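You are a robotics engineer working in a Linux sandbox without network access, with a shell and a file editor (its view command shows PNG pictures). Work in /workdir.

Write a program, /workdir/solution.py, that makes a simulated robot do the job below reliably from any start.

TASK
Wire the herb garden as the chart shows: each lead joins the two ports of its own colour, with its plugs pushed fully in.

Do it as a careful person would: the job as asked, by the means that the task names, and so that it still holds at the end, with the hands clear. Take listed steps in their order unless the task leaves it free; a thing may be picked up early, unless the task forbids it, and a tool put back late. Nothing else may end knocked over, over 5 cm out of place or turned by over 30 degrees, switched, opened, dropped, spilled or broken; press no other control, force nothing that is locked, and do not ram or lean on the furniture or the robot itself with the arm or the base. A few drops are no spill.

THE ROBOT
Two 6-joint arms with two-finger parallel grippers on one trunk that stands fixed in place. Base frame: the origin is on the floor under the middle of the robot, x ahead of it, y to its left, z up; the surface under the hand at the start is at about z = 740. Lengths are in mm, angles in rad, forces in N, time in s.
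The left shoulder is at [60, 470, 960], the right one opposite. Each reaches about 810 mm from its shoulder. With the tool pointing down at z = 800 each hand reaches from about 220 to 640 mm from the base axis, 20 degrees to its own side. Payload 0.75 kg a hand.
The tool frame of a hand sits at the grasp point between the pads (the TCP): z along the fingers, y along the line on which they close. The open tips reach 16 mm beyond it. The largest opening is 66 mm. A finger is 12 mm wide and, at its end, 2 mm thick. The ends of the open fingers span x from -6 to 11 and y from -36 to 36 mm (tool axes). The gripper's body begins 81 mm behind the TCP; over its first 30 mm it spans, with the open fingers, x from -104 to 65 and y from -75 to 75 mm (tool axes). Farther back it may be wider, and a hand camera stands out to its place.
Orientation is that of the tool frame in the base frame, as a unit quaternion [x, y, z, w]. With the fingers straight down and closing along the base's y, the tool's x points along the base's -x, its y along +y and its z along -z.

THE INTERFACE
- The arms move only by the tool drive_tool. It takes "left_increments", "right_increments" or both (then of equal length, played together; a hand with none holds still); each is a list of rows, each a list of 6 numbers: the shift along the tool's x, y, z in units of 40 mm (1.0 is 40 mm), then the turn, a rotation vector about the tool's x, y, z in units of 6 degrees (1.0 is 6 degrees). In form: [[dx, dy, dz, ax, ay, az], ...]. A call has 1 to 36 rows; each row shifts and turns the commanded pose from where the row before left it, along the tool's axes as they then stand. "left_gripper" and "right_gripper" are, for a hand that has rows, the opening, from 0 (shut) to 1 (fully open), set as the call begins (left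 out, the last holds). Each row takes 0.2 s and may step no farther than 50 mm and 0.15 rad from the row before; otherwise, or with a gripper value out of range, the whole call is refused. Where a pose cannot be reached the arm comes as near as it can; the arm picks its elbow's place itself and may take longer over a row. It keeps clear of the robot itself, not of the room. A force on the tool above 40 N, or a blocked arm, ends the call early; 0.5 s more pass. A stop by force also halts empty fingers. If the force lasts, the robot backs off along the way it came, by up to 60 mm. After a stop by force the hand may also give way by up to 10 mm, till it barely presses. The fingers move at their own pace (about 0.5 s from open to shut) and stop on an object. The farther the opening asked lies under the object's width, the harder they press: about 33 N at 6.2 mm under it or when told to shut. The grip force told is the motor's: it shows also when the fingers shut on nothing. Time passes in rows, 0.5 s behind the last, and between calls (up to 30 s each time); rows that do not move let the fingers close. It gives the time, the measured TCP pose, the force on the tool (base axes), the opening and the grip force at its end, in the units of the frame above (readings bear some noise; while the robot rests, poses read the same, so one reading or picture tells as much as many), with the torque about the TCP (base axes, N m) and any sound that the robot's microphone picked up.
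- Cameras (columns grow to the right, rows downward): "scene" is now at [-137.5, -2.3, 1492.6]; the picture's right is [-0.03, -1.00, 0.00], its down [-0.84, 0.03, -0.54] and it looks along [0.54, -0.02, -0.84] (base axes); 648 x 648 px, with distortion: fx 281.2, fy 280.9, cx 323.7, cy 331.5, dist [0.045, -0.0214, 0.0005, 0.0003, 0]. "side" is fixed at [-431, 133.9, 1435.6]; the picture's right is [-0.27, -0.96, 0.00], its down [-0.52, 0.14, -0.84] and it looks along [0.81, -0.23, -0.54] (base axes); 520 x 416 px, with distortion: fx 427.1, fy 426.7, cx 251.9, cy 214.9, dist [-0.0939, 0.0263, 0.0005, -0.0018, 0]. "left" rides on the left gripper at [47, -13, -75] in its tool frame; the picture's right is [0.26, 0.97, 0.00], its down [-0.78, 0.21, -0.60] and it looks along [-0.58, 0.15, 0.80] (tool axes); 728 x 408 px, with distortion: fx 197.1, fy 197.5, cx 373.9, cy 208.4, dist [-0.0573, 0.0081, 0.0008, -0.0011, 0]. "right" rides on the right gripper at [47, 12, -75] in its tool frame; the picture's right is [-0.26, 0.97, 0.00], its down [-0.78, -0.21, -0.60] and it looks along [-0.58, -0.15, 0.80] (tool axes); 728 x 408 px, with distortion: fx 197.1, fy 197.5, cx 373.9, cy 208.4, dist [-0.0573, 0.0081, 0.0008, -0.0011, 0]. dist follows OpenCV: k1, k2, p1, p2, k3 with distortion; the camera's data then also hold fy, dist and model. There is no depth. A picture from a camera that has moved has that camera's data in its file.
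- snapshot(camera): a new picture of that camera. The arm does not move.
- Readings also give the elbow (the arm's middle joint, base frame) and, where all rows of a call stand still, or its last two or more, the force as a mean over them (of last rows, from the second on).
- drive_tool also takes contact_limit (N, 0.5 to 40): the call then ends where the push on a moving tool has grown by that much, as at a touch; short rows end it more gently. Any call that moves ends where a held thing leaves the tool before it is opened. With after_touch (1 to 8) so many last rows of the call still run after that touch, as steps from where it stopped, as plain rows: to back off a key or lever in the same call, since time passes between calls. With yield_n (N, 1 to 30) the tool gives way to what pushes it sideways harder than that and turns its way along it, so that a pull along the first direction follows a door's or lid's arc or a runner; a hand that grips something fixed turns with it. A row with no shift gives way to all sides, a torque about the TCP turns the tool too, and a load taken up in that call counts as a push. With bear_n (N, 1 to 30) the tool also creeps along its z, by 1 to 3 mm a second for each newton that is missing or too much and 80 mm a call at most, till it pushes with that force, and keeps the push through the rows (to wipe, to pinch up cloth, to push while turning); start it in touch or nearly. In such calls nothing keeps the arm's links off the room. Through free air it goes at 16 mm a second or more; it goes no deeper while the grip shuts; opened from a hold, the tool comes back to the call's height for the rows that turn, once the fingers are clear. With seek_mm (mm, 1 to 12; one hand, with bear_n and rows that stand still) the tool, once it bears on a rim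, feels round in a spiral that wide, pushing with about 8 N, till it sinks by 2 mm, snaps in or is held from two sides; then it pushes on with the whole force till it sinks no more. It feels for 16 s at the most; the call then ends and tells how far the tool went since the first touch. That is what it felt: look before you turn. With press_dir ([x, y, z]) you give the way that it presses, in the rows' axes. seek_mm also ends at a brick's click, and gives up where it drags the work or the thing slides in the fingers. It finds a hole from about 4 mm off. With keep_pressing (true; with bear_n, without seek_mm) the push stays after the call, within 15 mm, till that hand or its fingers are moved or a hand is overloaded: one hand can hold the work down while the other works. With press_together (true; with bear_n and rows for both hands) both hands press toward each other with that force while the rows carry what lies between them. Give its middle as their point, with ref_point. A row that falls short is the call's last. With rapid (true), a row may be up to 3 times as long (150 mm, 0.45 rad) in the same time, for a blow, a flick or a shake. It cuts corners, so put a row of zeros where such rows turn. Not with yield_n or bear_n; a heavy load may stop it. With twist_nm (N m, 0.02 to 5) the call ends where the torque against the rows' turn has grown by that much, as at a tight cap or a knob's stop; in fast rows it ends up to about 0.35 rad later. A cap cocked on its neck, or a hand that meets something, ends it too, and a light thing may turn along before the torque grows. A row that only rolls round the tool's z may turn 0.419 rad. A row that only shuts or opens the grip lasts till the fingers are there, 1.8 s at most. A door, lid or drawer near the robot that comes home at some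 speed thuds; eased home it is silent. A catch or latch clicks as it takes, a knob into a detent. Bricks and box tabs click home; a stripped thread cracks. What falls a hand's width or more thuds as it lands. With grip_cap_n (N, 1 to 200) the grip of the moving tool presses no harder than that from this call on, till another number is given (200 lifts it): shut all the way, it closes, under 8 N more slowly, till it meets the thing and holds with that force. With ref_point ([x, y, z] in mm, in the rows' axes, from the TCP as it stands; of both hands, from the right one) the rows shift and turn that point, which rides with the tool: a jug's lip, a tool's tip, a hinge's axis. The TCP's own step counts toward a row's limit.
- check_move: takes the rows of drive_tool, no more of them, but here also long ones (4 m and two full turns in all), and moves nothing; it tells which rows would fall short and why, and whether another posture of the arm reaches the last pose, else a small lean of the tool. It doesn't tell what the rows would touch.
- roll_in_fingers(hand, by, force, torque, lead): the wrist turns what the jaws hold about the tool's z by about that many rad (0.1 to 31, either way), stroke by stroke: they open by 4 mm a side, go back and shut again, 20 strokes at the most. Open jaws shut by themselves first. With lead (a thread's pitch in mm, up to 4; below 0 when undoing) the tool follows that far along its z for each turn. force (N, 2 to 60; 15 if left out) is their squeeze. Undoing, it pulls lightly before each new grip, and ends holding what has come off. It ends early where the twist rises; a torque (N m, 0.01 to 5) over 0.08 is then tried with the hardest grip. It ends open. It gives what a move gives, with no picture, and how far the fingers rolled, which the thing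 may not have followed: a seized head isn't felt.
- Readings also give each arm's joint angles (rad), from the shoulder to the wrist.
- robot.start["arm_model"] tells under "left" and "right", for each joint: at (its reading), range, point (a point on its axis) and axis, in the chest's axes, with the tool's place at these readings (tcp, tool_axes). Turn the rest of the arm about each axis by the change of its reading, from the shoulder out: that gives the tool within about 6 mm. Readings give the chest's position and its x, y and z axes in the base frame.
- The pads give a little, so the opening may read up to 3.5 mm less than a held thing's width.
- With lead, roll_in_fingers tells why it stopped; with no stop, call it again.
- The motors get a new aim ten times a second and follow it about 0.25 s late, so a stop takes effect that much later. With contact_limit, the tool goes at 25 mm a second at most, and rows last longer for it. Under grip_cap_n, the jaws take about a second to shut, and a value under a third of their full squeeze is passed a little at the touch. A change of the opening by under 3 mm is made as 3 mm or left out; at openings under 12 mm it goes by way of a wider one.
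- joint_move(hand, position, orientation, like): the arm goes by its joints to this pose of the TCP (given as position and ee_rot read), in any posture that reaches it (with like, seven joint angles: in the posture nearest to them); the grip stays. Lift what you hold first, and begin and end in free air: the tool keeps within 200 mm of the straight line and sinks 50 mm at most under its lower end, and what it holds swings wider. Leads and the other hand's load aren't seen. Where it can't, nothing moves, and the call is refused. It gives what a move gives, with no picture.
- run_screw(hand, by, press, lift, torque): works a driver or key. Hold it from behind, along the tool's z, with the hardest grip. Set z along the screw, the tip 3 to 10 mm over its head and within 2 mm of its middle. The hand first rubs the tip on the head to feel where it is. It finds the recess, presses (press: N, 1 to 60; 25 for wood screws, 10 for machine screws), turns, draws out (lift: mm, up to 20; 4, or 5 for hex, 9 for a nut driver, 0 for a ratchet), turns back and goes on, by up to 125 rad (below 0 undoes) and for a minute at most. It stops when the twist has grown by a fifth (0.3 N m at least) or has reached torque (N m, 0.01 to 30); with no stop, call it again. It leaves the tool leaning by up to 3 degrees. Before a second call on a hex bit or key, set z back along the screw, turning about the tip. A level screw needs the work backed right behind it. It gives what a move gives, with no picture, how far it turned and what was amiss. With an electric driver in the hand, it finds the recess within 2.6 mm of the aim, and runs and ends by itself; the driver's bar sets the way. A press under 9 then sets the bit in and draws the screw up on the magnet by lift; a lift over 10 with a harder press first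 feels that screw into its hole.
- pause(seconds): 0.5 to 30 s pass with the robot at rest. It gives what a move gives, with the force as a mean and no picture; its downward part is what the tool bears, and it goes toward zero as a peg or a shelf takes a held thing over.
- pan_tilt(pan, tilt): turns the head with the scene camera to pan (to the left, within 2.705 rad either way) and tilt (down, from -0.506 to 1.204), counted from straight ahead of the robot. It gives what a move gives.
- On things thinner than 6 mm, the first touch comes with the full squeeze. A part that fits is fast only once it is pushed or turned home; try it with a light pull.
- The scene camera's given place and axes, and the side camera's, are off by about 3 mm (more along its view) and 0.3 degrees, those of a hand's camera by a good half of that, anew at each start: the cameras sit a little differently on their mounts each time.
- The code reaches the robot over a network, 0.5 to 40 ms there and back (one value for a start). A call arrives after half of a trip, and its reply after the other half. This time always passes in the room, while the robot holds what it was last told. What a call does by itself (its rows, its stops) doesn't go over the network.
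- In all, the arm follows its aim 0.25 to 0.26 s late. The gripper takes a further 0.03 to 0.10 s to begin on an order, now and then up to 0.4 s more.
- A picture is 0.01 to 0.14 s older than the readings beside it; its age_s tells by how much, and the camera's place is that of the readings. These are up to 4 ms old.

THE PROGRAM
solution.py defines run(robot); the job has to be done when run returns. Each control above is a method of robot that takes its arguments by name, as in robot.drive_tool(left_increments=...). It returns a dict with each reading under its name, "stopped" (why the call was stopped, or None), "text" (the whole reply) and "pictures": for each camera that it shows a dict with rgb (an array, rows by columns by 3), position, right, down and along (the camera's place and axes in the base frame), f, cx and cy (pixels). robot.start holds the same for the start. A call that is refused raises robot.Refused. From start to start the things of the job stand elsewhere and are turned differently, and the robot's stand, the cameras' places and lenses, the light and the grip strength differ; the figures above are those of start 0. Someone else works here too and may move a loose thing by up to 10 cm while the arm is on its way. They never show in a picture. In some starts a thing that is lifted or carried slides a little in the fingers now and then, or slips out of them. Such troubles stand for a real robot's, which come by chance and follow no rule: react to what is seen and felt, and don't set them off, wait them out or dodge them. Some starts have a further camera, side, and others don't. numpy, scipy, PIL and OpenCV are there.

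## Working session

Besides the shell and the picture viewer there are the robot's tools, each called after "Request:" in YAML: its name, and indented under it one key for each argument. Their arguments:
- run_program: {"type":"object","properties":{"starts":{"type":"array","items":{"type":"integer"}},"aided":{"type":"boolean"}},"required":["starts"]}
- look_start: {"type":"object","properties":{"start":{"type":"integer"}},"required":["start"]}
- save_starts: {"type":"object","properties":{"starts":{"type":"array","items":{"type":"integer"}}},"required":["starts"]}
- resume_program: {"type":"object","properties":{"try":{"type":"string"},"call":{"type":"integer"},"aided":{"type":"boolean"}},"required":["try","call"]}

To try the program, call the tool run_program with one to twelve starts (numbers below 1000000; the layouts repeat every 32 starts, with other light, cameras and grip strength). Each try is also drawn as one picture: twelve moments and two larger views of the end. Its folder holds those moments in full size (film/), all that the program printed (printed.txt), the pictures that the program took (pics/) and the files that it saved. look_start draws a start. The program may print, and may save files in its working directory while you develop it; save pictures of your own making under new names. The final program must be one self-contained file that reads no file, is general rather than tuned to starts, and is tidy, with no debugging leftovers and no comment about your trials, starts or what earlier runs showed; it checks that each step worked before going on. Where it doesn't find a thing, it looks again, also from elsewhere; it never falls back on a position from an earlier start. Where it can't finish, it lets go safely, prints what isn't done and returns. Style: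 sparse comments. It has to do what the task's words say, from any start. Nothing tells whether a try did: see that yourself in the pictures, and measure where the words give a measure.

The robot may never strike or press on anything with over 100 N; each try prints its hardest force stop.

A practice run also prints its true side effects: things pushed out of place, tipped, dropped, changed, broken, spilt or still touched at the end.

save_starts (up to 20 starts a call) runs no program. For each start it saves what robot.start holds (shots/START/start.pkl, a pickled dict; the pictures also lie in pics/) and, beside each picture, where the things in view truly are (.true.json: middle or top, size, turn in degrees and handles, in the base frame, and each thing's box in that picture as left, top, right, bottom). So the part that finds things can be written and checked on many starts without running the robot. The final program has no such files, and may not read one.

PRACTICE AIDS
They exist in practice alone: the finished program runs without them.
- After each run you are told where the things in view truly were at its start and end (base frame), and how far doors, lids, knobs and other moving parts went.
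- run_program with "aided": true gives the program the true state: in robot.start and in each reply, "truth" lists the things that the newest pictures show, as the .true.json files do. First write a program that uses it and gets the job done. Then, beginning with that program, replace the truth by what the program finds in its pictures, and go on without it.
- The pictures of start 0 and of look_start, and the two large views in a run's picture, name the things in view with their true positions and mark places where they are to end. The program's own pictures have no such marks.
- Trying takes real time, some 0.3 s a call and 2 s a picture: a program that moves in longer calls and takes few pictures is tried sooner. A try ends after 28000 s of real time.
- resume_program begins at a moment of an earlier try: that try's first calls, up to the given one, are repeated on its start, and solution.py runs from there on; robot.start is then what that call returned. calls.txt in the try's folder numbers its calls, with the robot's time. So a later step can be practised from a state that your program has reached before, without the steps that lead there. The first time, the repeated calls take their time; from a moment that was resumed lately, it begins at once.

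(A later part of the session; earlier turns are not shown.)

```bash
cd /workdir/src; cat job.py | head -520
```

```text
# ---------------------------------------------------------------- the job

PATIENCE = 18  # rounds without a further plug in
HEAD_POSES = ((-0.05, 0.95), (0.1, 0.85), (-0.2, 1.05), (0.0, 0.75))
SWAY = np.radians([(3, 0, 1.5), (0, 1.5, 0), (-3, 0, -1.5), (0, -1.5, 0)] * 2 + [(0, 0, 0)])
MISSES = ((0, 0), (0, 0), (0, 2.5), (0, -2.5), (-2.5, 0), (2.5, 0))


def same(plug, other, within):
    return other is not None and other.colour == plug.colour and norm(other.centre - plug.centre) < within


def in_front(plug, port):
    return abs(plug.centre[1] - port.place[1]) < 75


def holding(arm):
    return 10 < arm.opening < 15


class Job:
    def __init__(self, robot):
        self.robot = robot
        self.arms = [Arm(robot, 'left'), Arm(robot, 'right')]
        self.wood, self.mouths = {}, {}
        self.grip_offset = {arm: np.zeros(3) for arm in self.arms}
        self.ports, self.planner, self.scene = [], None, None
        self.failures, self.grasps_tried, self.searches = [], [], 0
        self.fresh, self.seen_close, self.tugged = None, [], False
        self.drag = np.zeros(3)

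    def failed_at(self, colour, place, *kinds):
        return sum(c == colour and norm(p - place) < 25 and (kind in kinds or not kinds)
                   for c, p, kind in self.failures)

    def fail(self, plug, kind):
        note('   FAIL', plug.colour, kind)  #D
        self.failures.append((plug.colour, plug.centre, kind))

    # ---- looking from afar

    def look(self, camera):
        view = View(self.robot.snapshot(camera=camera)['pictures'][camera], self.wood.get(camera, WOOD))
        note('      pic', self.robot.n, camera)  #D
        if self.planner:
            here = view.balance(self.planner.face)
            view.wood = (here + self.wood.setdefault(camera, here)) / 2
        return view

    def look_from(self, arm, level=False):
        """A picture of the hand's camera. With level, it also tells how the hand is truly turned."""
        view = self.look(arm.name).turned(arm.skew, arm.p)
        if level:
            rotation = find_skew(view)
            arm.correct(rotation)
            view = view.turned(rotation, arm.p)
        return view

    def survey_ports(self):
        best = 0, []
        for pan, tilt in HEAD_POSES:
            self.robot.pan_tilt(pan=pan, tilt=tilt)
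            view = self.look('scene')
            view.balance(500)
            best = max(best, find_ports(view, 2 * list(HUE), np.arange(380, 680, 2.0)), key=lambda found: found[0])
            if best[0] > 2.2:
                break
        if best[0] > 0.3:
            self.ports = [Port(*found) for found in best[1]]
            self.planner = Planner(self.arms, self.ports)
        note('ports', [(p.colour, p.place) for p in self.ports])  #D

    def find_again(self, port):
        """Looks anew for a port that the hand did not find where it was expected."""
        self.failures.append((port.colour, port.place, 'no port'))
        misses = [p for c, p, kind in self.failures if kind == 'no port' and c == port.colour]
        not_at = [p[1] for p in misses if self.failed_at(port.colour, p, 'no port') > 1]
        pan, tilt = HEAD_POSES[len(misses) % len(HEAD_POSES)]
        self.robot.pan_tilt(pan=pan, tilt=tilt)
        sure, found = find_ports(self.look('scene'), [port.colour], self.planner.face + np.arange(-10, 10.1, 2),
                                 not_at + [p.place[1] for p in self.ports if p is not port])
        if sure > 1:
            port.place = found[0][1]
            self.planner.arrange()

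    def free_ports(self, colour):
        return [p for p in self.ports if p.colour == colour and not p.filled]

    def plugged_in(self, view, colour, centre):
        """Whether what seems to lie at centre is a plug in a port."""
        raised = view.p + (centre - view.p) * (PORT_Z - view.p[2]) / (centre[2] - view.p[2])
        return any(p.filled and p.colour == colour and abs(raised[1] - p.place[1]) < 14
                   and raised[0] > p.place[0] - 50 for p in self.ports)

    def survey_plugs(self, views):
        """The loose plugs that these pictures show."""
        face, (low, high), plugs = self.planner.face, self.planner.ends, []
        for colour in filter(self.free_ports, TINT):
            found = [(score - 0.15 * self.failed_at(colour, c, 'unseen'), c, yaw) for view in views
                     for score, c, yaw in find_lying(view, view.mask(colour), np.arange(face - 285, face - 7, 2.0),
                                                     np.arange(low - 70, high + 70, 2.0), TABLE_Z + BODY_R)
                     if not self.plugged_in(view, colour, c)]
            found = apart(found)[:len(self.free_ports(colour)) + 1]  #D
            note('  ', colour, [(round(float(s), 2), c[:2], round(np.degrees(y) % 360)) for s, c, y in found[:3]], self.robot.lying(colour))  #D
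            plugs += [Plug(colour, c, yaw) for score, c, yaw in apart(found)[:len(self.free_ports(colour))]
                      if score > 0.2]
        for plug in plugs:
            self.pair_up(plug, plugs)
        return plugs

    def pair_up(self, plug, plugs):
        """Gives a plug its partner and its port. The pin of a stretched lead points away from the other end."""
        plug.partner = next((p for p in plugs if p.colour == plug.colour and p is not plug), None)
        ends = [p.place for p in self.ports if p.colour == plug.colour and p.filled]
        for end in [plug.partner.centre] if plug.partner else ends:
            if heading(plug.yaw) @ (end - plug.centre) > 260:
                plug.yaw += np.pi
        plug.yaw = next((p.yaw for p in self.seen_close[::-1] if same(plug, p, 15)), plug.yaw)
        on_left = plug.centre[1] > plug.partner.centre[1] if plug.partner else np.sin(plug.yaw) > 0
        plug.port = (max if on_left else min)(self.free_ports(plug.colour), key=lambda p: p.place[1])

    def look_over_table(self):
        """Pictures of the whole table from the hands' cameras."""
        views = []
        for arm in self.arms:
            for y in (0.8 * arm.shoulder[1], 0.25 * arm.shoulder[1]):
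                arm.travel(np.array([self.planner.face - 170, y, TABLE_Z + 170]), orient(0, -0.15),
                           opening=FULL_OPENING)
                views.append(self.look_from(arm, level=True))
            self.park(arm)
        return views

    def in_doubt(self, port):
        """Whether a port that was worked on needs another look from close by."""
        own = self.scene.mask(port.colour, False)
        if not port.filled:
            return fullness(self.scene, own, port.place) > 0.55
        if fullness(self.scene, np.max([self.scene.mask(c, False) for c in TINT], 0), port.place) < 0.3:
            port.snapped = port.firm = port.home = False
        return not port.home

    # ---- looking from close by

    def sight_plug(self, arm, plug, reach, trust):
        """A lying plug as the hand's camera sees it, with the view; or None."""
        view = self.look_from(arm)
        centre, g = plug.centre, np.arange(-reach, reach + 0.1, 1.5)
        found = find_lying(view, view.mask(plug.colour), centre[0] + g, centre[1] + g, centre[2], plug.yaw, trust)
        for score, c, yaw in sorted(found, key=lambda f: norm(f[1] - centre) / 150 - f[0])[:2]:
            fit = fit_lying(view, plug.colour, c, yaw) if score > 0.4 else None
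            note('      lying', score, c, np.degrees(yaw), fit)  #D
            if fit and abs(fit[0][2] - centre[2]) < 25:
                c, a = fit
                return Plug(plug.colour, c, np.arctan2(a[1], a[0]), (2 * (0.026 - a[2]) + plug.dip) / 3), view
        return None

    def sight_port(self, port, entry):
        """Looks at a port between the open fingers, in the posture that will plug it. False if it isn't there."""
        arm, mouth, hold = entry.arm, port.place, usual_hold(entry.tilt)
        if (arm, port) in self.mouths:
            return True
        self.approach(arm, *hold.pose(mouth + [-26, 0, 11], entry.roll), hold.pose(mouth, entry.roll), opening=54)
        for aside in (10, -10, 5, -5, 0):
            view, known = self.look_from(arm, level=True), (arm, port) in self.mouths
            ring = search_ring(view, mouth, port.colour, 12 if known else 32)
            ring = None if ring is None else fit_ring(view, ring, port.colour)
            if ring is not None:
                shift, mouth, aside = norm(ring - mouth), ring, 0
                self.mouths[arm, port] = mouth
                if known and shift < 8:
                    break
            arm.line(*hold.pose(mouth + [-11 if (arm, port) in self.mouths else -26, aside, 11 + aside / 2],
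                                entry.roll), 8)
        note('   mouth', mouth, mouth - port.place)  #D
        return (arm, port) in self.mouths

    def sight_held(self, arm, colour, held, weight):
        """Corrects how a plug is held by a picture; weight is what the picture counts for its place."""
        view = self.look_from(arm)
        fit = fit_held(view.in_frame(arm.p, arm.R), colour, held.centre, held.pitch)
        note('      held', fit and (fit[0], round(np.degrees(fit[1]), 1)), arm.opening, self.robot.near(colour, arm), held.centre, np.degrees(held.pitch))  #D
        if fit:
            shift, swing = fit[0] - held.centre, fit[1] - held.pitch
            held = Held(held.centre + shift * (weight if norm(shift) < 3 else 1),
                        held.pitch + swing * (0.5 if abs(swing) < 0.07 else 0.9))
        return view, held

    def sight_mouth(self, view, port, mouth):
        """The port's middle once more, past the held plug."""
        ring = fit_ring(view, mouth, port.colour, mouth[0])
        if ring is None:
            ring = search_ring(view, mouth, port.colour, 7)
            ring = None if ring is None else fit_ring(view, ring, port.colour, mouth[0])
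        if ring is None:
            ring = find_arch(view, port.colour, mouth)
        return ring if ring is not None and norm(ring - mouth) < 7 else mouth

    # ---- moving

    def withdraw(self, arm):
        p, R = self.planner.gate(arm.p, arm.R)
        if norm(p - arm.p) > 3:
            arm.line(p, R)

    def approach(self, arm, p, R, onward=None, **options):
        """Goes to a pose, in the posture that suits the pose after it. False if the hand is held up."""
        self.withdraw(arm)
        gate, _ = self.planner.gate(p, R)
        arm.travel(gate, R, arm.ik(*(onward or (p, R))), **options)
        if norm(arm.p - gate) < 45:
            arm.line(p, R, 15)
        return norm(arm.p - p) < 25

    def park(self, arm):
        if self.planner:
            self.withdraw(arm)
            arm.line(arm.p + Z * max(TRAVEL_Z + 40 - arm.p[2], 0), arm.R)
        pose = np.array([290, arm.shoulder[1] * 1.03, TABLE_Z + 290]), orient(0, -0.2)
        arm.travel(*pose)
        arm.settle(arm.ik(*pose))

    # ---- picking and laying

    def fit_fingers(self, view, plug, grasp):
        """Shifts and narrows the grasp so that the fingers come down beside the plug and on nothing else.

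        Also tells whether another lead lies over the plug.
        """
        foreign = view.foreign(plug.colour)
        a, b = heading(plug.yaw), np.cross(Z, heading(plug.yaw))
        along, side = np.arange(-24, 46.0), np.arange(-26, 26.1, 0.5)
        points = plug.centre + along[:, None, None] * a + side[:, None] * b
        busy = np.maximum(view.at(points - 4 * Z, foreign),
                          view.at(points - 4 * Z, view.mask(plug.colour)) * (abs(side) > 13))
        on_top = view.at(points + 5 * Z, foreign)[:, abs(side) < 5].sum(1) / 2

        def under(at):
            return abs(along - grasp.along - at + 1) < 9

        at = min((0, -2, 3, 6, 10), key=lambda at: on_top[under(at)].sum() + abs(at))
        beside, widths = busy[under(at)].sum(0) / 2, np.minimum([12.5, 11, 9.5], grasp.opening / 2)
        left, right = (min(widths, key=lambda w: beside[(s > 7) & (s < w + 3.5)].sum() - 2 * w) for s in (side, -side))
        covered = on_top[along > 0].sum()
        blocked = beside[(abs(side) > 7) & (side < left + 3.5) & (side > -right - 3.5)].sum()  #D
        note('      fingers blocked', blocked, 'at', at, left, right, 'covered', covered, 'dip', np.degrees(plug.dip))  #D
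        return replace(grasp, along=grasp.along + at, side=(right - left) / 2, opening=left + right), covered > 10

    def home_in(self, plug, grasp):
        """Brings the open hand over a plug. Gives the plug as it is seen from there, with the view; or None."""
        arm, seen = grasp.arm, plug
        p, R = grasp.pose(plug.centre, plug.yaw)
        above = p + 70 * grasp.up(plug.yaw) - 20 * heading(plug.yaw + grasp.flip)
        if not self.approach(arm, above, R, (p, R), opening=grasp.opening + 4):
            return self.fail(plug, 'cramped')
        for reach, trust, height in ((50, 0.05, 36), (25, 0.2, 16), (18, 0.3, None)):
            sight = self.sight_plug(arm, seen, reach, trust)
            if sight is None:
                return self.fail(plug, 'unseen')
            moved, seen = norm((sight[0].centre - seen.centre)[:2]), sight[0]
            if heading(seen.yaw) @ heading(plug.yaw) < 0.9:
                self.seen_close.append(Plug(plug.colour, plug.centre, seen.yaw))
                return self.fail(plug, 'turned')
            if moved > reach - 10:
                return self.fail(plug, 'moved')
            p, R = grasp.pose(seen.centre, seen.yaw)
            if height:
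                arm.line(p + height * grasp.up(seen.yaw) - R @ self.grip_offset[arm], R, 10)
        self.seen_close = [p for p in self.seen_close if not same(plug, p, 15)]
        return sight

    def pick(self, plug, grasp):
        """Takes a plug off the table. Gives how it is held, or None."""
        arm, offset, sight = grasp.arm, self.grip_offset[grasp.arm], self.home_in(plug, grasp)
        if sight is None:
            return None
        seen, view = sight
        grasp, covered = self.fit_fingers(view, seen, grasp)
        dip = seen.dip * np.cos(grasp.flip) * (abs(seen.dip) > 0.09)
        leaning = replace(grasp, tilt=min(grasp.tilt - dip, 0.75))
        if dip and self.planner.grasp_cost(leaning, plug.centre, plug.yaw) < 45:
            grasp = leaning
        p, R = grasp.pose(seen.centre, seen.yaw)
        p, up = p - R @ offset, grasp.up(seen.yaw)
        if not arm.reaches(p, R):
            return self.fail(plug, 'cramped')
        arm.line(p + 10 * up, R, 3, opening=grasp.opening)
        arm.touch_down(p + 6 * up, R, up, 9 if seen.dip > 0.14 else 15)
        note('      touch', R.T @ (arm.p - p), arm.force)  #D
        if abs(grasp.roll) > 0.2:
            arm.grip(17)
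            arm.touch_down(arm.p, R, Z, 6)
            note('      touch', R.T @ (arm.p - p), arm.force)  #D
        held = Held(arm.R.T @ (seen.centre - arm.p) * [1, 0, 1] + offset, grasp.tilt + dip)
        arm.grip(0)
        note('      shut', arm.opening, held.centre)  #D
        if not holding(arm):
            arm.grip(grasp.opening)
            arm.line(arm.p + 40 * up, R, 10)
            return self.fail(plug, 'missed')
        if covered:
            arm.line(arm.p + 6 * up, R, 6)
            arm.line(arm.p - 45 * heading(seen.yaw) + 4 * up, R, 10)
        arm.line(arm.p + 40 * up, R, 10)
        if not holding(arm):
            return self.fail(plug, 'slipped')
        if sum(c == plug.colour and kind == 'tangled' for c, _, kind in self.failures) < 3:
            pinched = held.centre - grasp.along * np.cos(grasp.flip) * held_axis(held.pitch)
            if lead_across(self.look_from(arm).in_frame(arm.p, arm.R), plug.colour, pinched, held.pitch):
                self.fail(plug, 'tangled')
                return self.lay(plug, grasp, close_by=True)
        self.withdraw(arm)
        return held

    def put_down(self, arm, p, R):
        if not self.approach(arm, p + Z * 26, R):
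            p, R = np.array([min(arm.p[0], self.planner.face - 60), arm.p[1], p[2]]), arm.R
            arm.line(p + Z * 26, R, 10)
        arm.touch_down(p + Z * 12, R, Z, 30)
        note('      laid', arm.p - p, arm.opening)  #D
        arm.grip(22)
        arm.line(arm.p + Z * 40, R, 10)

    def put_down_here(self, arm):
        self.put_down(arm, np.array([self.planner.face - CLEAR_OF_FACE, arm.p[1], TABLE_Z + FINGER_END]), arm.R)

    def lay(self, plug, grasp, close_by=False):
        """Puts the held plug down where there is room for the next grasp."""
        avoid = [p for c, p, _ in self.failures if c == plug.colour]
        spot = self.fresh = self.planner.free_spot(self.scene, plug, grasp, avoid, close_by)
        if spot:
            self.put_down(grasp.arm, *replace(grasp, roll=0.0).pose(spot.centre, spot.yaw))
        else:
            self.put_down_here(grasp.arm)

    # ---- plugging

    def enter(self, port, held):
        """Finds the port with the held plug's pin and pushes the plug in. Gives what went wrong, if anything."""
        arm, roll, trim = port.entry.arm, port.entry.roll, np.zeros(3)
        mouth, tries = self.mouths[arm, port], 0

        def advance(x, offset, step):
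            """Moves the tip to x before the mouth; gives how far it ends from there."""
            p, R = held.pose(mouth + [x, *offset], roll)
            arm.line(p + trim, R, step, learn=False)
            error = arm.p + arm.R @ held.tip - mouth - [x, *offset]
            note('      aim', x, error, trim, arm.force, self.robot.near(port.colour, arm))  #D
            return error

        for attempt in range(len(MISSES) + 3):
            _, held = self.sight_held(arm, port.colour, held, 0.5 if attempt else 1)
            self.grip_offset[arm] = held.centre * Y
            if not (holding(arm) and 0.25 < held.pitch < 0.85 and tries < len(MISSES)):
                break
            if not attempt and not self.approach(arm, *held.pose(mouth + [-45, 0, 6], roll), held.pose(mouth, roll)):
                return 'snagged'
            for x, z, step in ((-26, 2, 6), (-12, 0, 4)):
                error = advance(x, (0, z), step)
                if norm(error) > 22:
                    return 'snagged'
                trim -= 0.6 * error * [0, 1, 1]
            self.drag = arm.force
            view, held = self.sight_held(arm, port.colour, held, 0.5)
            mouth = self.mouths[arm, port] = self.sight_mouth(view, port, mouth)
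            error = advance(-3, MISSES[tries], 2.5) * [0, 1, 1]
            trim -= 0.6 * error
            if norm(error) < 3:
                tries += 1
                if advance(8, MISSES[tries - 1], 2)[0] > -4.5 and self.push_home(port, held):
                    return None
            arm.line(*held.pose(mouth + [-18, 0, 0], roll), 6, learn=False)
            arm.line(*held.pose(mouth + [-48, 0, 6], roll), 12, learn=False)
        return 'no entry'

    def push_home(self, port, held):
        """Pushes in short steps, swaying, and harder where the plug doesn't yield, till it goes no farther.

        False if the plug behaves as one that stands on the face beside the port.
        """
        arm, mouth = port.entry.arm, self.mouths[port.entry.arm, port]
        arm.snapped, force, gained, deepest, stalls, since_snap = False, 6.0, 3.0, 0.0, 0, []
        hardest = 21 if port.snapped else 33
        gentle = max(np.sqrt(max(33 ** 2 - norm(self.drag[1:]) ** 2, 0)) + self.drag[0], 5)
        start = arm.p + arm.R @ held.tip - mouth - 1.5 * Z
        for stroke in range(30):
            before = arm.p + arm.R @ held.tip - mouth
            back = start - before
            advance = np.r_[np.clip(gained, 1, 3), np.clip(back[1:] / 4, -1.2, 1.2)] + Z * np.clip(back[2] + 3, -3, 0)
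            arm.push(mouth + before * [0, 1, 1], orient(0, held.pitch, port.entry.roll), advance, force, gentle, SWAY)
            tip = arm.p + arm.R @ held.tip - mouth
            depth, gained = tip[0], tip[0] - before[0]
            note('      push F', force, gentle, 'd', depth, 'g', gained, tip[1:], arm.force, arm.snapped, self.robot.near(port.colour, arm))  #D
            if arm.snapped:
                since_snap.append(gained)
                force, stalls = max(force, 12), len(since_snap)
            elif not holding(arm) or norm(tip[1:]) > 12 or gained > 8.5 or depth > 43 or (stroke and depth < 9.5):
                arm.relax()
                return False
            elif depth > deepest + 0.5:
                deepest, stalls = depth, 0
            else:
                stalls += force >= hardest - 3
            if stalls >= 4:
                break
            force = min(force + 3 * (gained < 2), hardest)
        arm.relax()
        port.firm = port.snapped or sum(since_snap) > 2.5
        port.snapped |= arm.snapped
        port.pushes += 1
        note('      relaxed', sum(since_snap), arm.force, self.robot.near(port.colour, arm))  #D
        return True

    def let_go(self, entry):
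        arm = entry.arm
        arm.grip(22)
        arm.line(arm.p + turn(X * entry.roll) @ [-4, 0, 34], arm.R, 8, learn=False)

    def inspect(self, port):
        """Looks how far the plug is in, from above it. Gives the gap between body and face, or None."""
        arm, gap = port.entry.arm, None
        for shift in ((0, 0, 0), (-12, 4, 4), (10, -4, 8)):
            arm.line(arm.p + shift, arm.R, 8, learn=False, opening=42)
            view = self.look_from(arm)
            mouth = find_arch(view, port.colour, self.mouths[arm, port])
            gap = None if mouth is None else fit_seated(view, port.colour, mouth)
            if gap is not None:
                break
        port.filled = port.snapped or gap is not None
        port.home = port.firm if gap is None else gap < (3.0 if port.firm else 1.5 if port.pushes > 2 else -9)
        note('   RESULT', port.colour, gap, port.home, self.robot.near(port.colour, arm), 't', self.robot.time)  #D
        return gap

    def take_again(self, port, gap):
        """Grips a plug that stands out of its port by gap. Gives how it is held, or None."""
        arm, roll, mouth = port.entry.arm, port.entry.roll, self.mouths[port.entry.arm, port]
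        held = usual_hold(port.entry.tilt, GRIP_AT - 2)
        held.centre += self.grip_offset[arm]
        tip, up = mouth + X * (PIN_LENGTH - gap), turn(X * roll) @ Z
        p, R = held.pose(tip, roll)
        arm.line(p + 24 * up - 6 * X, R, 6, opening=24)
        arm.line(p + 12 * up - 3 * X, R, 4)
        arm.line(p, R, 4, learn=False)
        arm.grip(0)
        note('      again', arm.opening, arm.p - p)  #D
        axis = arm.R.T @ X
        return Held(arm.R.T @ (tip - TIP * X - arm.p), np.arctan2(axis[2], -axis[0])) if holding(arm) else None

    def secure(self, port):
        """Checks a plug in its port, and pushes it again while it stands out."""
        for pushes_left in (2, 1, 0):
            gap = self.inspect(port)
            if port.home or not (port.filled and pushes_left):
                return
            held = self.take_again(port, max(gap or 0, 0))
            if held:
                self.push_home(port, held)
            self.let_go(port.entry)

    def revisit(self, port):
        note('VISIT', port.colour, port.place, port.filled)  #D
        port.visits += 1
        entry = port.entry
        p, R = usual_hold(entry.tilt).pose(self.mouths[entry.arm, port] + X * PIN_LENGTH, entry.roll)
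        if self.approach(entry.arm, p + turn(X * entry.roll) @ [-4, 0, 34], R, (p - X * PIN_LENGTH, R), opening=42):
            self.secure(port)
        self.park(entry.arm)

    def plug_in(self, plug, grasp, entry):
        arm, port = entry.arm, plug.port
        note('PLUG', "colour='%s'" % plug.colour, plug.centre, '(%d)' % np.degrees(plug.yaw), arm.name, np.degrees([grasp.tilt, grasp.roll, entry.roll]), port.place, 't', self.robot.time)  #D
        if not self.sight_port(port, entry):
            self.fail(plug, 'waiting')
            self.park(arm)
            self.find_again(port)
            return True
        held = self.pick(plug, grasp)
        if held:
            port.entry, port.snapped, port.firm, port.pushes = entry, False, False, 0
            trouble = self.enter(port, held)
            if trouble:
                self.fail(plug, trouble)
                if holding(arm):
                    self.lay(plug, grasp, close_by=trouble == 'snagged')
                self.tugged |= trouble == 'snagged'
            else:
                self.let_go(entry)
                self.secure(port)
        self.park(arm)
        return True

    def move(self, plug, spots=()):
        """Takes a plug to the first of the spots that the hand reaches, else to a free one. False if it can't."""
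        tried = [grasp for p, grasp in self.grasps_tried if same(plug, p, 25)]
        grasp = self.planner.any_grasp(plug, tried, *spots[:1])
        if grasp is None:
            return False
        level = replace(grasp, roll=0.0)
        spot = next((s for s in spots if self.planner.grasp_cost(level, s.centre, s.yaw) < 45), None)
        note('DRAW' if spots else 'MOVE', "colour='%s'" % plug.colour, plug.centre, '(%d)' % np.degrees(plug.yaw), grasp.arm.name, np.degrees([grasp.tilt, grasp.roll, grasp.flip]), spot and spot.centre, 't', self.robot.time)  #D
        self.grasps_tried.append((plug, grasp))
        if self.pick(plug, grasp):
            if spot:
                self.put_down(grasp.arm, *level.pose(spot.centre, spot.yaw))
            else:
                self.lay(plug, grasp)
        self.park(grasp.arm)
        return True

    # ---- deciding

    def options(self, plug, plugs):
        """What may be done with a plug, as (how long it should wait, action, its arguments).

        So that no lead is carried round another, all are first drawn out to the side of their outer ports.
        Then the controller is filled from its ends inward, and last the outer ports, short leads first.
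        Plugs that lie near the devices are taken before others are plugged in over them.
        """
        planner, port, loose = self.planner, plug.port, len(self.free_ports(plug.colour)) > 1
        if loose and not port.inner and port.side * (planner.drawn_out(port) - plug.centre[1]) > 60:
```

```bash
cd /workdir/src; sed -n 520,620p job.py; cat dbg.py build.py mk env.py sub.py n.sh v.py sc.py; ls /workdir /workdir/* | head -80
```

```text
        if loose and not port.inner and port.side * (planner.drawn_out(port) - plug.centre[1]) > 60:
            spots = planner.drawing_spots(self.scene, plug, [p for p in plugs if p.colour != plug.colour])
            yield 100 - port.span / 4, self.move, (plug, spots)
        if port.inner:
            beyond = port.side * (port.place[1] - plug.centre[1])
            wait = 400 - abs(port.place[1] - planner.middle) + 2 * max(beyond - 90, 0)
        else:
            wait = (1500 if loose else 700) + port.span / 2
        near = [p for p in plugs if planner.face - p.centre[0] < NEAR_FACE]
        blocked = any(p is not plug and in_front(p, port) for p in near)
        blocks = plug in near and any(in_front(plug, p) for p in self.ports if not p.filled and p is not port)
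        wait -= 90 * blocks + 40 * same(plug, self.fresh, 40)
        way = planner.direct(plug, port)
        if way and not self.failed_at(plug.colour, plug.centre, 'unseen', 'missed', 'cramped') % 2:
            yield wait + 280 * blocked, self.plug_in, (plug, *way[1:])
            wait += 1000
        yield min(wait, 480) if blocks else wait + 30, self.move, (plug,)

    def deal_with(self, plugs):
        """Does the most pressing thing with one of these plugs. False if none can be taken."""
        options = []
        for plug in plugs:
            setbacks = self.failed_at(plug.colour, plug.centre, 'unseen', 'missed', 'cramped', 'waiting', 'no entry')
            options += [(wait + 30 * setbacks ** 2, *rest) for wait, *rest in self.options(plug, plugs)]
        options.sort(key=lambda option: option[0])
        note('   options', [(round(o[0]), o[2][0].colour, round(o[2][0].centre[1]), 'MDP'[len(o[2]) - 1]) for o in options[:6]])  #D
        self.fresh = None
        return any(action(*arguments) for _, action, arguments in options)

    def step(self):
        """Does the next thing that is needed. False if nothing is left that can be done."""
        self.scene = self.look('scene')
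        if self.tugged and all(port.filled for port in self.ports):
            self.tugged = False
            for port in self.ports:
                port.home = False
        doubtful = [port for port in self.ports if port.entry and port.visits < 3 and self.in_doubt(port)]
        for port in doubtful:
            self.revisit(port)
        if doubtful or all(port.filled for port in self.ports):
            return bool(doubtful)
        if self.deal_with(self.survey_plugs([self.scene])):
            return True
        self.searches += 1
        note('SEARCH')  #D
        return self.searches <= 4 and self.deal_with(self.survey_plugs(self.look_over_table()))

    def stand_down(self):
        for arm in self.arms:
            arm.settle(arm.q)
            if holding(arm):
                self.put_down_here(arm)
            self.park(arm)

    def run(self):
        for arm in self.arms:
            self.park(arm)
        self.survey_ports()
        if not self.ports:
            print('Not done: the ports were not found.')
            return
        most, idle = 0, 0
        while idle < PATIENCE:
            if self.robot.time > LIMIT: break  #D
            try:
                if not self.step():
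                    break
            except (self.robot.Refused, ValueError) as trouble:
                import traceback; note('TROUBLE', traceback.format_exc())  #D
                print('A step was broken off:', trouble)
                self.stand_down()
            done = sum(port.filled for port in self.ports)
            most, idle = max(most, done), 0 if done > most else idle + 1
        for port in self.ports:
            if not port.home:
                print('Not done: the %s port at y = %.0f has no plug pushed home.' % (port.colour, port.place[1]))


def run(robot):
    robot = Rec(robot)  #D
    Job(robot).run()
import pickle as _pickle
np.set_printoptions(precision=1, suppress=True, linewidth=200)
LIMIT = 1500
_notes = None
def note(*a):
    global _notes
    if _notes is None: _notes = open('notes.txt', 'w')
    print(*[('%.2f' % x if isinstance(x, (float, np.floating)) else x) for x in a], file=_notes, flush=True)
class Rec:
    def __init__(s, robot):
        s.r = robot; s.start = robot.start; s.Refused = robot.Refused; s.f = open('log.pkl', 'wb'); s.n = 0; s.time = 0; s.truth = robot.start.get('truth', []); s.dump('start', {}, robot.start)
    def dump(s, name, k, r):
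        r = dict(r)
        r['pictures'] = {c: {**p, 'rgb': cv2.imencode('.png', np.asarray(p['rgb']))[1]} for c, p in r.get('pictures', {}).items()}
        _pickle.dump((name, k, r), s.f); s.f.flush()
    def near(s, colour, arm):
        return [(*[round(v) for v in t['centre']], round(t['yaw'] % 180), round(t['tilt'])) for t in s.truth if t['name'] == colour + ' plug' and norm(arm.p - t['centre']) < 75]
    def lying(s, colour):
        return [(*[round(v) for v in t['centre']], round((t['yaw'] + 90) % 180)) for t in s.truth if t['name'] == colour + ' plug']
    def __getattr__(s, name):
        def f(**k):
            r = getattr(s.r, name)(**k); s.n += 1; s.dump(name, k, r)
            s.truth = r.get('truth', s.truth); s.time = r.get('time', s.time)
            return r
        return f
import sys,re
final='--final' in sys.argv
files=[a for a in sys.argv[1:] if not a.startswith('--')]
if not final: files.insert(1,'dbg.py')
src=''.join(open('/workdir/src/'+f).read() for f in files)
if final: src=re.sub(r'(?m)^.*#D\n','',src)
open('/workdir/solution.py','w').write(src)
cd /workdir/src; python3 build.py head.py vis.py arm.py plan.py job.py "$@"; python3 -m py_compile ../solution.py
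import sys
sys.path.insert(0,'/workdir/src')
from logs import *
VERB=[False]
def note(*a):
    if VERB[0]: print(*a)
for _f in ('head.py','vis.py','arm.py','plan.py'):
    try: exec(open('/workdir/src/'+_f).read())
    except FileNotFoundError: pass
def sub(f, pairs):
    s=open('/workdir/src/'+f).read()
    for a,b in pairs:
        assert s.count(a)==1,(f,a,s.count(a))
        s=s.replace(a,b)
    open('/workdir/src/'+f,'w').write(s)
def between(f,a,b,new):
    s=open('/workdir/src/'+f).read()
    assert s.count(a)==1,(a,s.count(a))
    i=s.index(a);j=s.index(b,i+1) if b else len(s)
    open('/workdir/src/'+f,'w').write(s[:i]+new+s[j:])
#!/bin/bash
# usage: n.sh RUN [grep pattern]
sed -e 's/array//g; s/np.float64//g; s/stopped in row \([0-9]*\) ([a-z]* hand): the force on the tool passed its limit at \([0-9]*\) N.*/FSTOP\1/; s/Plug(colour=//; s/colour=//; s/\(\.[0-9][0-9]\)[0-9]*/\1/g; s/[()]//g; s/  */ /g; s/\[ /[/g' /workdir/runs/$1*/notes.txt | grep -E "${2:-.}" | cut -c1-${W:-170}
# usage: v.py RUN cols scale [x0,y0,x1,y1] callnums...
import sys;sys.path.append('/workdir/dev')
from logs import *
from tile import tile
run,cols,scale=sys.argv[1],int(sys.argv[2]),float(sys.argv[3]);ns=sys.argv[4:];crop=None
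if ',' in ns[0]: crop=list(map(int,ns[0].split(',')));ns=ns[1:]
L=load(run);ims=[]
for n in ns:
    name,k,r=L[int(n)];im=np.ascontiguousarray(pic(r)['rgb'][...,::-1])
    if k.get('camera') in('left','right'): im=im[::-1,::-1]
    if crop: im=im[crop[1]:crop[3],crop[0]:crop[2]]
    im=cv2.resize(np.ascontiguousarray(im),None,fx=scale,fy=scale,interpolation=cv2.INTER_CUBIC if scale>1 else cv2.INTER_AREA)
    cv2.putText(im,str(n),(3,16),0,0.55,(255,0,255),2);ims.append(im)
tile(ims,cols)
# usage: sc.py RUN cols [indices of scene pictures | t1-t2]   rectified scene pictures
from env import *
import re
sys.path.append('/workdir/dev');from tile import tile
run,cols=sys.argv[1],int(sys.argv[2]);L=load(run)
T=open(glob.glob(f'/workdir/runs/{run}*/notes.txt')[0]).read()
face=float(re.search(r'ports \[.*?\[ *(\d+)\.',T)[1]);fan=min(map(float,re.findall(r'\[ *\d+\.\s*, *(-?\d+)\.',re.search(r'ports \[.*',T)[0])))
S=[(int(m[1]),m[2]) for m in re.finditer(r'pic (\d+) scene\n(?:(?!pic \d+ scene)[\s\S])*?((?:PLUG|MOVE|DRAW|VISIT) \S+|\Z)',T)]
ids=[i for a in sys.argv[3:] for i in (range(int(a.split('-')[0]),int(a.split('-')[1])+1) if '-' in a else [int(a)])] or range(len(S))
ims=[];k=2.0 if cols>1 else 1.2
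for i in ids:
    if i>=len(S): continue
    v=View(pic(L[S[i][0]][2]))
    im=np.ascontiguousarray(v.at(grid(np.arange(face+70,face-290,-k)[:,None],np.arange(fan+1090,fan-330,-k),744.)).astype(np.uint8)[...,::-1])
    cv2.putText(im,f"{i}:{S[i][0]} {S[i][1].replace('colour=','')}",(3,14),0,0.5,(255,0,255),2);ims.append(im)
tile(ims,cols)
/workdir/solution.py

/workdir:
__pycache__
dev
pics
runs
shots
solution.py
src
start0

/workdir/__pycache__:
solution.cpython-313.pyc

/workdir/dev:
a1.py
a2.py
a3.py
a4.py
a5.py
a6.py
a7.py
a8.py
a9.py
arm.py
b1.py
b2.py
b3.py
b4.py
build.py
cq13.pkl
e1.py
e2.py
e3.py
e4.py
geo.py
held.pkl
kin.py
logs.py
lying.pkl
m0.png
m1.png
m2.png
m3.png
mont.py
obs005.pkl
rec.py
src_013
tile.py
v.png
v1.png
v_10.png
v_13.png
v_8.png
vis.py

/workdir/pics:

/workdir/runs:
003_start0
004_start0
005_start0
006_start0
007_start0
008_start0
009_start0
010_start0
011_start0
012_start0
013_start0
014_start0
015_start0
015_start1
016_start1
016_start2
016_start3
016_start9
017_start0
017_start1
```

```bash
cd /workdir/src; W=125 ./n.sh 022_start10 'PLUG|MOVE|DRAW|FAIL|SEARCH|TROUBLE|CUT|VISIT|RESULT'; python3 sc.py 022_start10 3 0-23
```

```text
DRAW 'orange' [414. -426. 747.] 289 right [30. 10. 0.] [272. -776. 747.] t 7.80
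DRAW 'red' [408.5 285. 747. ] 90 left [0. -18. 0.] [278. 440. 747.] t 54.20
DRAW 'blue' [338.5 -609. 747. ] 265 right [15. 0. 0.] [308. -724. 747.] t 101.00
DRAW 'yellow' [351. -69.5 747. ] 90 left [-15. 0. 0.] [320. 352. 747.] t 139.40
DRAW 'green' [313. -340. 747.] 265 right [15. 0. 0.] [362. -634. 747.] t 179.40
MOVE 'red' [423. -112. 747.] 275 right [15. 18. 0.] None t 219.50
PLUG 'green' [335. -262. 747.] 90 right [30. 0. 0.] [462. -238. 782.] t 266.90
 RESULT green 0.56 True [451, -234, 782, 90, 90] t 351.60
MOVE 'orange' [423. -182.5 747. ] 125 right [-15. -10. 0.] None t 359.50
PLUG 'blue' [368.5 -115.5 747. ] 100 right [30. 0. 0.] [462. -152. 782.] t 399.70
 RESULT blue 0.69 True [451, -150, 782, 94, 90] t 490.10
PLUG 'yellow' [362. -50. 747.] 295 right [25. 0. 6.] [462. -68. 782.] t 497.50
 FAIL yellow no entry
DRAW 'yellow' [306.5 272.5 747. ] 84 left [15. 0. 0.] [326. 352. 747.] t 605.30
DRAW 'orange' [295.5 -170. 747. ] 299 right [15. 0. 0.] [272. -776. 747.] t 646.20
 FAIL orange turned
DRAW 'orange' [295.5 -169. 747. ] 117 right [15. 0. 180.] [272. -776. 747.] t 660.60
PLUG 'red' [326.5 -189. 747. ] 289 right [30. 0. 0.] [462. -108. 782.] t 712.00
 RESULT red 0.86 True [451, -108, 782, 87, 91] t 781.10
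PLUG 'orange' [314. -705.5 747. ] 344 right [30. 0. 0.] [462. -194. 782.] t 788.40
 RESULT orange 0.55 True [451, -192, 782, 90, 90] t 863.40
MOVE 'yellow' [341. -40. 747.] 265 left [15. 0. 0.] None t 870.80
PLUG 'yellow' [325. -86. 747.] 270 right [30. 0. 0.] [462. -68. 782.] t 909.00
 RESULT yellow 1.38 True [451, -66, 782, 90, 90] t 970.00
PLUG 'green' [347. -540. 747.] 285 right [30. 0. -6.] [462. -344. 782.] t 977.50
 RESULT green 0.66 True [451, -340, 782, 90, 90] t 1041.90
PLUG 'yellow' [325. 236. 747.] 85 left [30. 0. -6.] [462. 62. 782.] t 1049.00
 RESULT yellow 0.24 True [451, 65, 782, 79, 90] t 1111.60
PLUG 'blue' [314.5 -626.5 747. ] 649 right [30. 0. -18.] [462. -434. 782.] t 1119.20
 RESULT blue 1.02 True [451, -430, 782, 93, 90] t 1184.70
PLUG 'red' [283. 405.5 747. ] 105 left [30. 0. 0.] [462. 200. 782.] t 1192.10
 RESULT red 0.79 True [451, 200, 782, 91, 90] t 1266.30
PLUG 'orange' [319. -268. 747.] 229 right [25. -8. 12.] [462. -536. 782.] t 1273.50
 FAIL orange no entry
MOVE 'orange' [339. -379. 747.] 205 right [0. -10. 0.] None t 1358.10
 FAIL orange turned
PLUG 'orange' [339. -379. 747.] -121 right [30. 0. 12.] [462. -536. 782.] t 1375.50
 RESULT orange 1.78 True [451, -530, 782, 129, 89] t 1448.90
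```

View /workdir/dev/v.png

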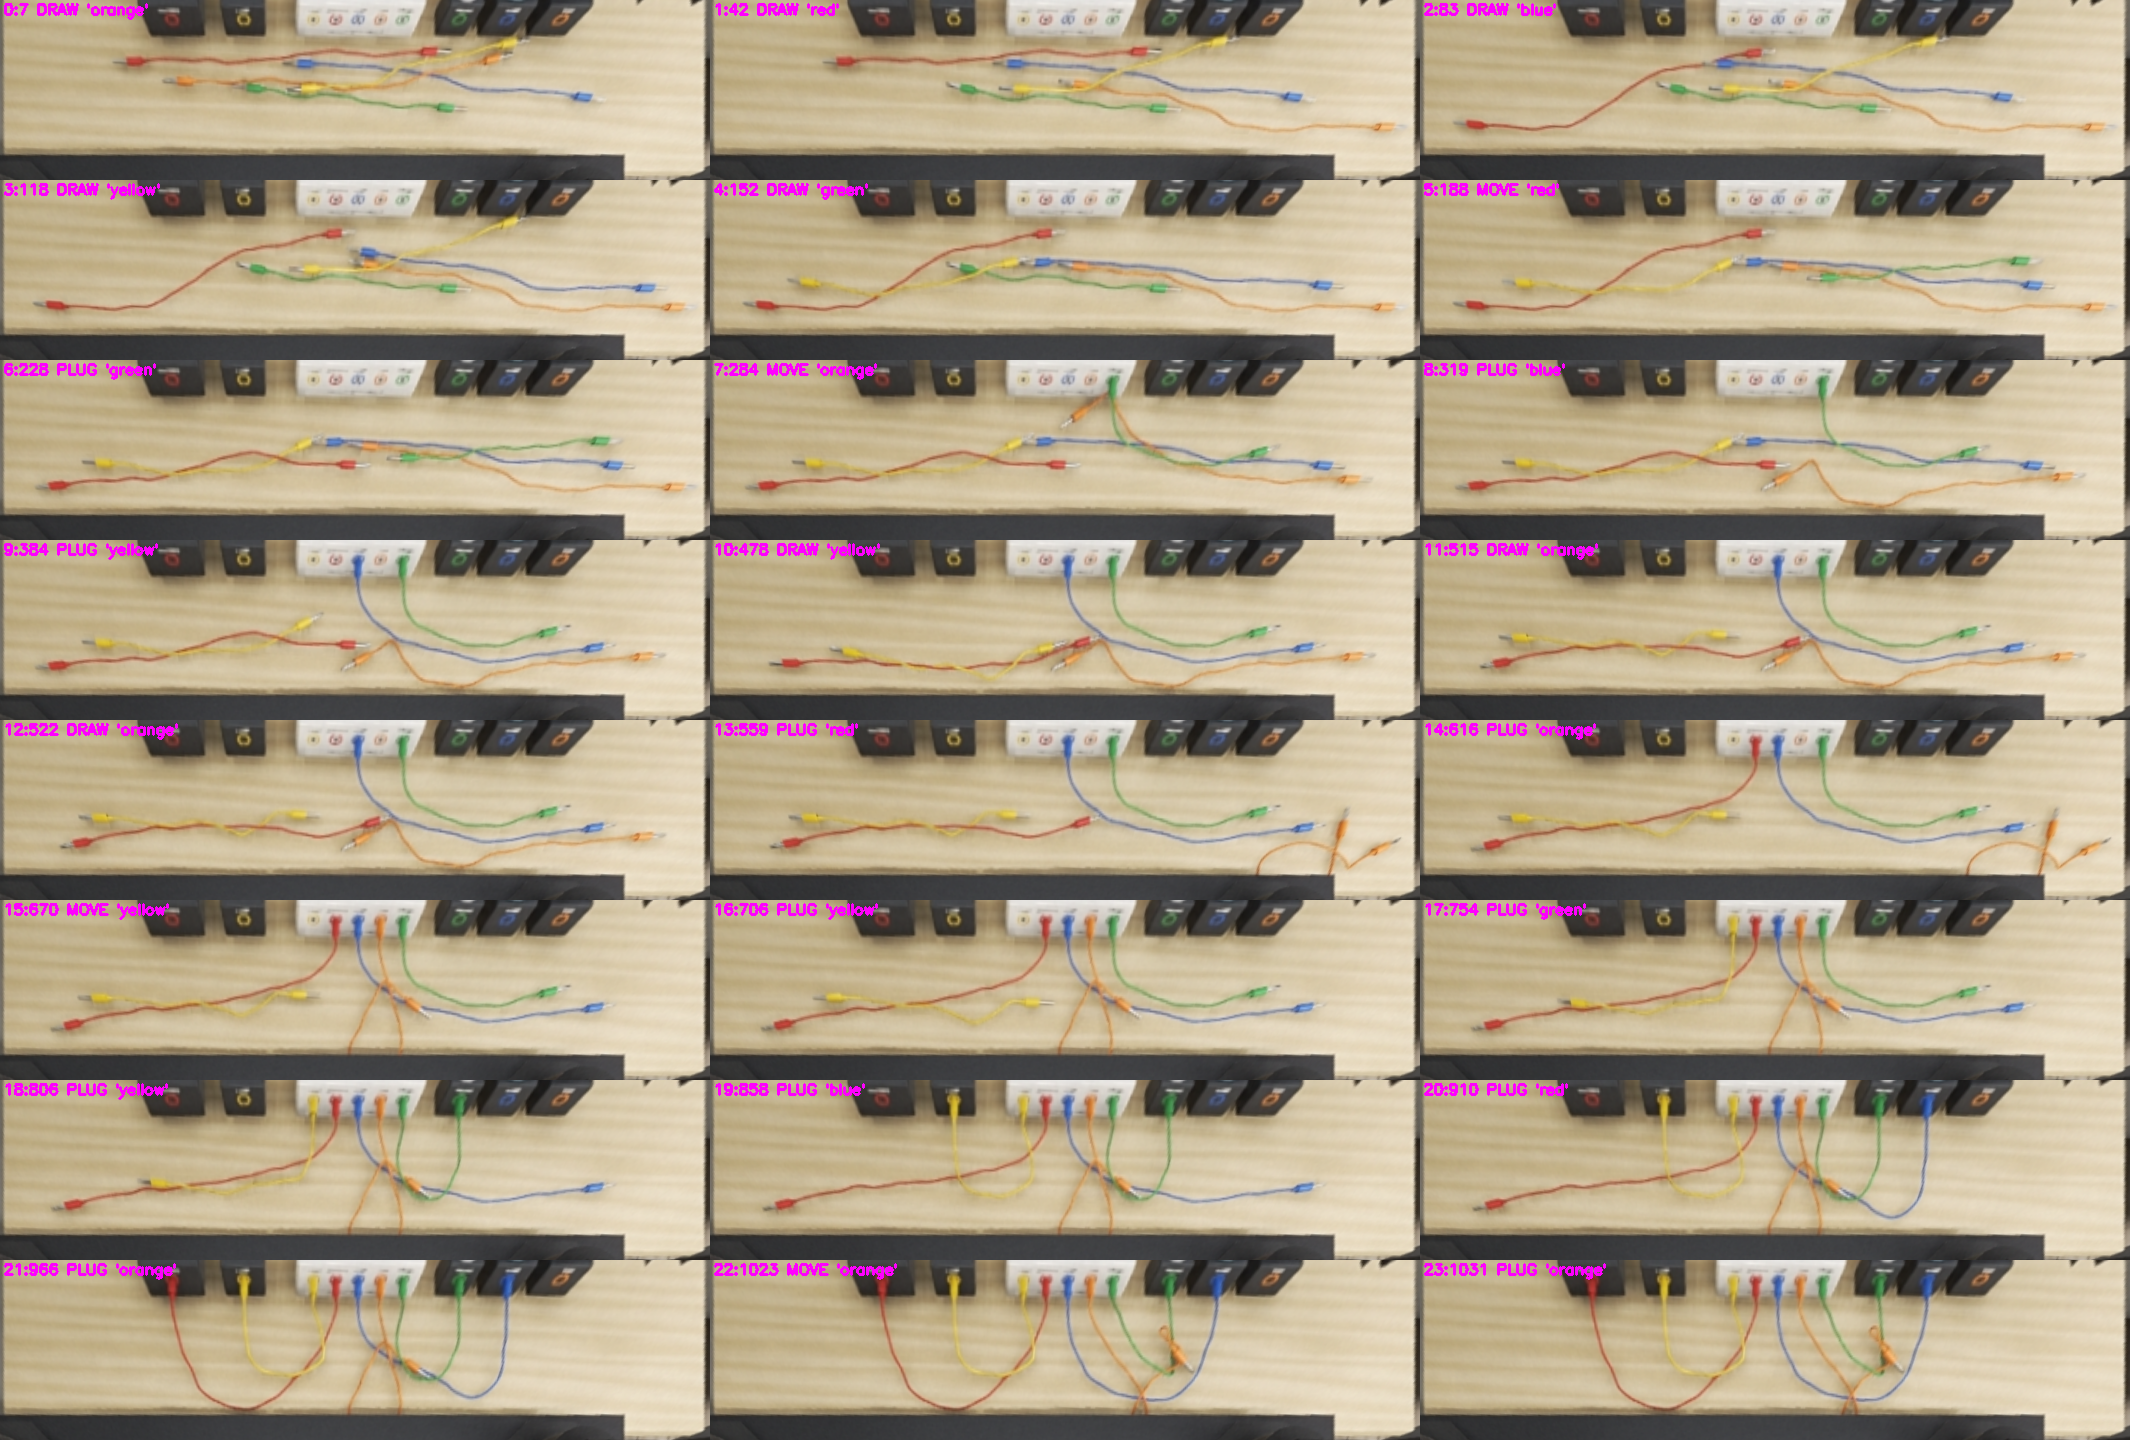

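```bash
cd /workdir/src; W=175 ./n.sh 022_start10 | awk '/t 497.50/{f=1} /t 605.30/{f=0} f' | grep -vE 'track|down|skew|lying' | head -70
```

```text
PLUG 'yellow' [362. -50. 747.] 295 right [25. 0. 6.] [462. -68. 782.] t 497.50
 pic 387 right
 ring [457.4 -69.8 776.7] 72
 pic 389 right
 ring [457.2 -70.7 777.2] 72
 mouth [457.2 -70.7 777.2] [-4.8 -2.7 -4.8]
 pic 393 right
 pic 395 right
 pic 397 right
 fingers blocked 0.00 at 0 12.50 12.50 covered 0.00 dip 5.87
 touch [0.8 0.5 1.7] [5.4 6.9 -3.3]
 shut 12.80 [-2.4 -2.6 15.2]
 pic 408 right
 across 0.00
 pic 410 right
 held fit 1.19 [-4.1, -2.3, 17.5], [-0.9, 0. , 0.3], 0.5
 held [-4.2, -2.3, 17.4], 19.5 12.80 [344, -59, 816, 27, 90] [-2.4 -2.6 15.2] 25.00
 aim -26 [-1.1 -1.1 -2. ] [0. 0. 0.] [-7.9 -11.3 3.9] [394, -67, 782, 89, 90]
 aim -12 [-2.1 -0.2 0.4] [0. 0.7 1.2] [-9.2 -11.9 2.4] [407, -67, 783, 89, 90]
 pic 415 right
 held fit 1.24 [-3.2, -2.3, 16. ], [-0.9, 0. , 0.4], 0.46
 held [-3.4, -2.3, 15.5], 20.6 12.80 [408, -67, 783, 89, 90] [-4.2 -2.3 17.4] 20.05
 ring [457.4 -70.6 777.1] 39
 aim -3 [-0.5 -0. -0.7] [0. 0.8 1. ] [-9.7 -13. 2.7] [419, -66, 780, 90, 90]
 aim 8 [-8. 1.6 -2.5] [0. 0.8 1.4] [-17.2 -15.3 4.9] [422, -65, 780, 93, 92]
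 pic 420 right
 held fit 1.23 [-3.1, -2.2, 15.7], [-0.9, 0. , 0.3], 0.43
 held [-3.3, -2.2, 14.9], 15.8 12.80 [374, -67, 788, 96, 93] [-3.8 -2.3 16.4] 20.30
 aim -26 [-2.4 -0.1 0.8] [0. 0.8 1.4] [-8.5 -12.6 2.8] [395, -66, 783, 85, 88]
 aim -12 [-2.3 -0.1 -0.6] [0. 0.8 0.9] [-9. -12.8 2.3] [409, -67, 780, 85, 88]
 pic 423 right
 held fit 1.27 [-3.4, -2.6, 15.9], [-0.9, 0. , 0.3], 0.56
 held [-3.5, -2.6, 15.5], 17.8 12.80 [409, -67, 780, 85, 88] [-3.5 -2.3 15.7] 16.25
 ring [456. -70.4 777.5] 42
 aim -3 [-0.7 0.2 0.3] [0. 0.9 1.2] [-8.6 -12.1 3.3] [418, -66, 781, 88, 89]
 aim 8 [-7.1 1.5 -2.3] [0. 0.8 1. ] [-15.7 -15.3 4.1] [423, -65, 780, 93, 92]
 pic 428 right
 held fit 1.26 [-3.6, -2.4, 15.6], [-1. , 0. , 0.3], 0.46
 held [-3.7, -2.4, 15.4], 15.5 12.80 [372, -67, 787, 96, 92] [-3.5 -2.4 15.6] 17.00
 aim -26 [-1.7 -0.8 -0.7] [0. 0.8 1. ] [-9.3 -12.8 2.2] [394, -67, 783, 93, 91]
 aim -12 [-2.1 0.1 -1.4] [0. 1.3 1.5] [-10.8 -12.4 1.8] [408, -66, 781, 93, 91]
 pic 431 right
 held fit 1.27 [-3.1, -2.5, 15.6], [-1. , 0. , 0.3], 0.54
 held [-3.1, -2.5, 15.5], 16.3 12.80 [408, -66, 781, 93, 91] [-3.6 -2.4 15.5] 16.25
 ring [455.3 -70.2 777.4] 41
 aim -3 [-1.2 -0.3 0.3] [0. 1.2 2.3] [-10.1 -13.2 1.7] [417, -66, 785, 93, 91]
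 aim 8 [-6. 0.7 -2.4] [0. 1.4 2.1] [-11.8 -13.2 1.6] [423, -65, 782, 92, 91]
 pic 436 right
 held fit 1.27 [-3.1, -2.5, 15.6], [-1. , 0. , 0.3], 0.51
 held [-3.2, -2.5, 15.3], 15.3 12.80 [372, -67, 787, 94, 92] [-3.4 -2.5 15.5] 16.25
 aim -26 [-2.1 0.5 0. ] [0. 1.4 2.1] [-9.2 -12.2 2.3] [393, -65, 784, 91, 91]
 aim -12 [-2.4 -0.7 -0.1] [0. 1.1 2.1] [-9.8 -13.1 2.7] [407, -66, 782, 91, 91]
 pic 439 right
 held fit 1.27 [-3.5, -2.3, 15.7], [-1. , 0. , 0.3], 0.53
 held [-3.5, -2.3, 15.5], 16.3 12.80 [407, -66, 782, 91, 91] [-3.3 -2.5 15.4] 15.75
 ring [455.3 -70.1 777.7] 41
 aim -3 [-1.6 0.3 0.8] [0. 1.6 2.2] [-9.5 -11.5 3.4] [417, -66, 780, 93, 91]
 aim 8 [-6.9 1.1 -0.6] [0. 1.4 1.7] [-12.6 -11.6 4.6] [422, -65, 779, 94, 92]
 pic 444 right
 held fit 1.25 [-3.6, -2.1, 15.1], [-1. , 0. , 0.3], 0.40
 held [-3.6, -2.1, 15. ], 16.0 12.80 [372, -67, 787, 97, 93] [-3.4 -2.4 15.5] 16.00
 aim -26 [-2.9 0.2 -0. ] [0. 1.4 1.7] [-8.2 -12.7 1.9] [392, -65, 784, 97, 93]
 aim -12 [-2.5 0.3 -0.1] [0. 1.3 1.7] [-9.9 -13.9 2.8] [407, -65, 782, 97, 93]
 pic 447 right
 held fit 1.28 [-3.1, -2.2, 15.3], [-1. , 0. , 0.3], 0.56
 held [-3.2, -2.2, 14.9], 14.0 12.80 [407, -65, 782, 97, 93] [-3.5 -2.2 15.2] 16.00
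 ring [455.5 -70.3 777.4] 43
 aim -3 [-2. -0.3 0.7] [0. 1.2 1.8] [-6.5 -7.3 3.3] [417, -69, 782, 94, 92]
 aim 8 [-6.3 2.2 -0.8] [0. 1.3 1.3] [-10.8 -8.4 3.4] [423, -66, 781, 94, 92]
 pic 452 right
```

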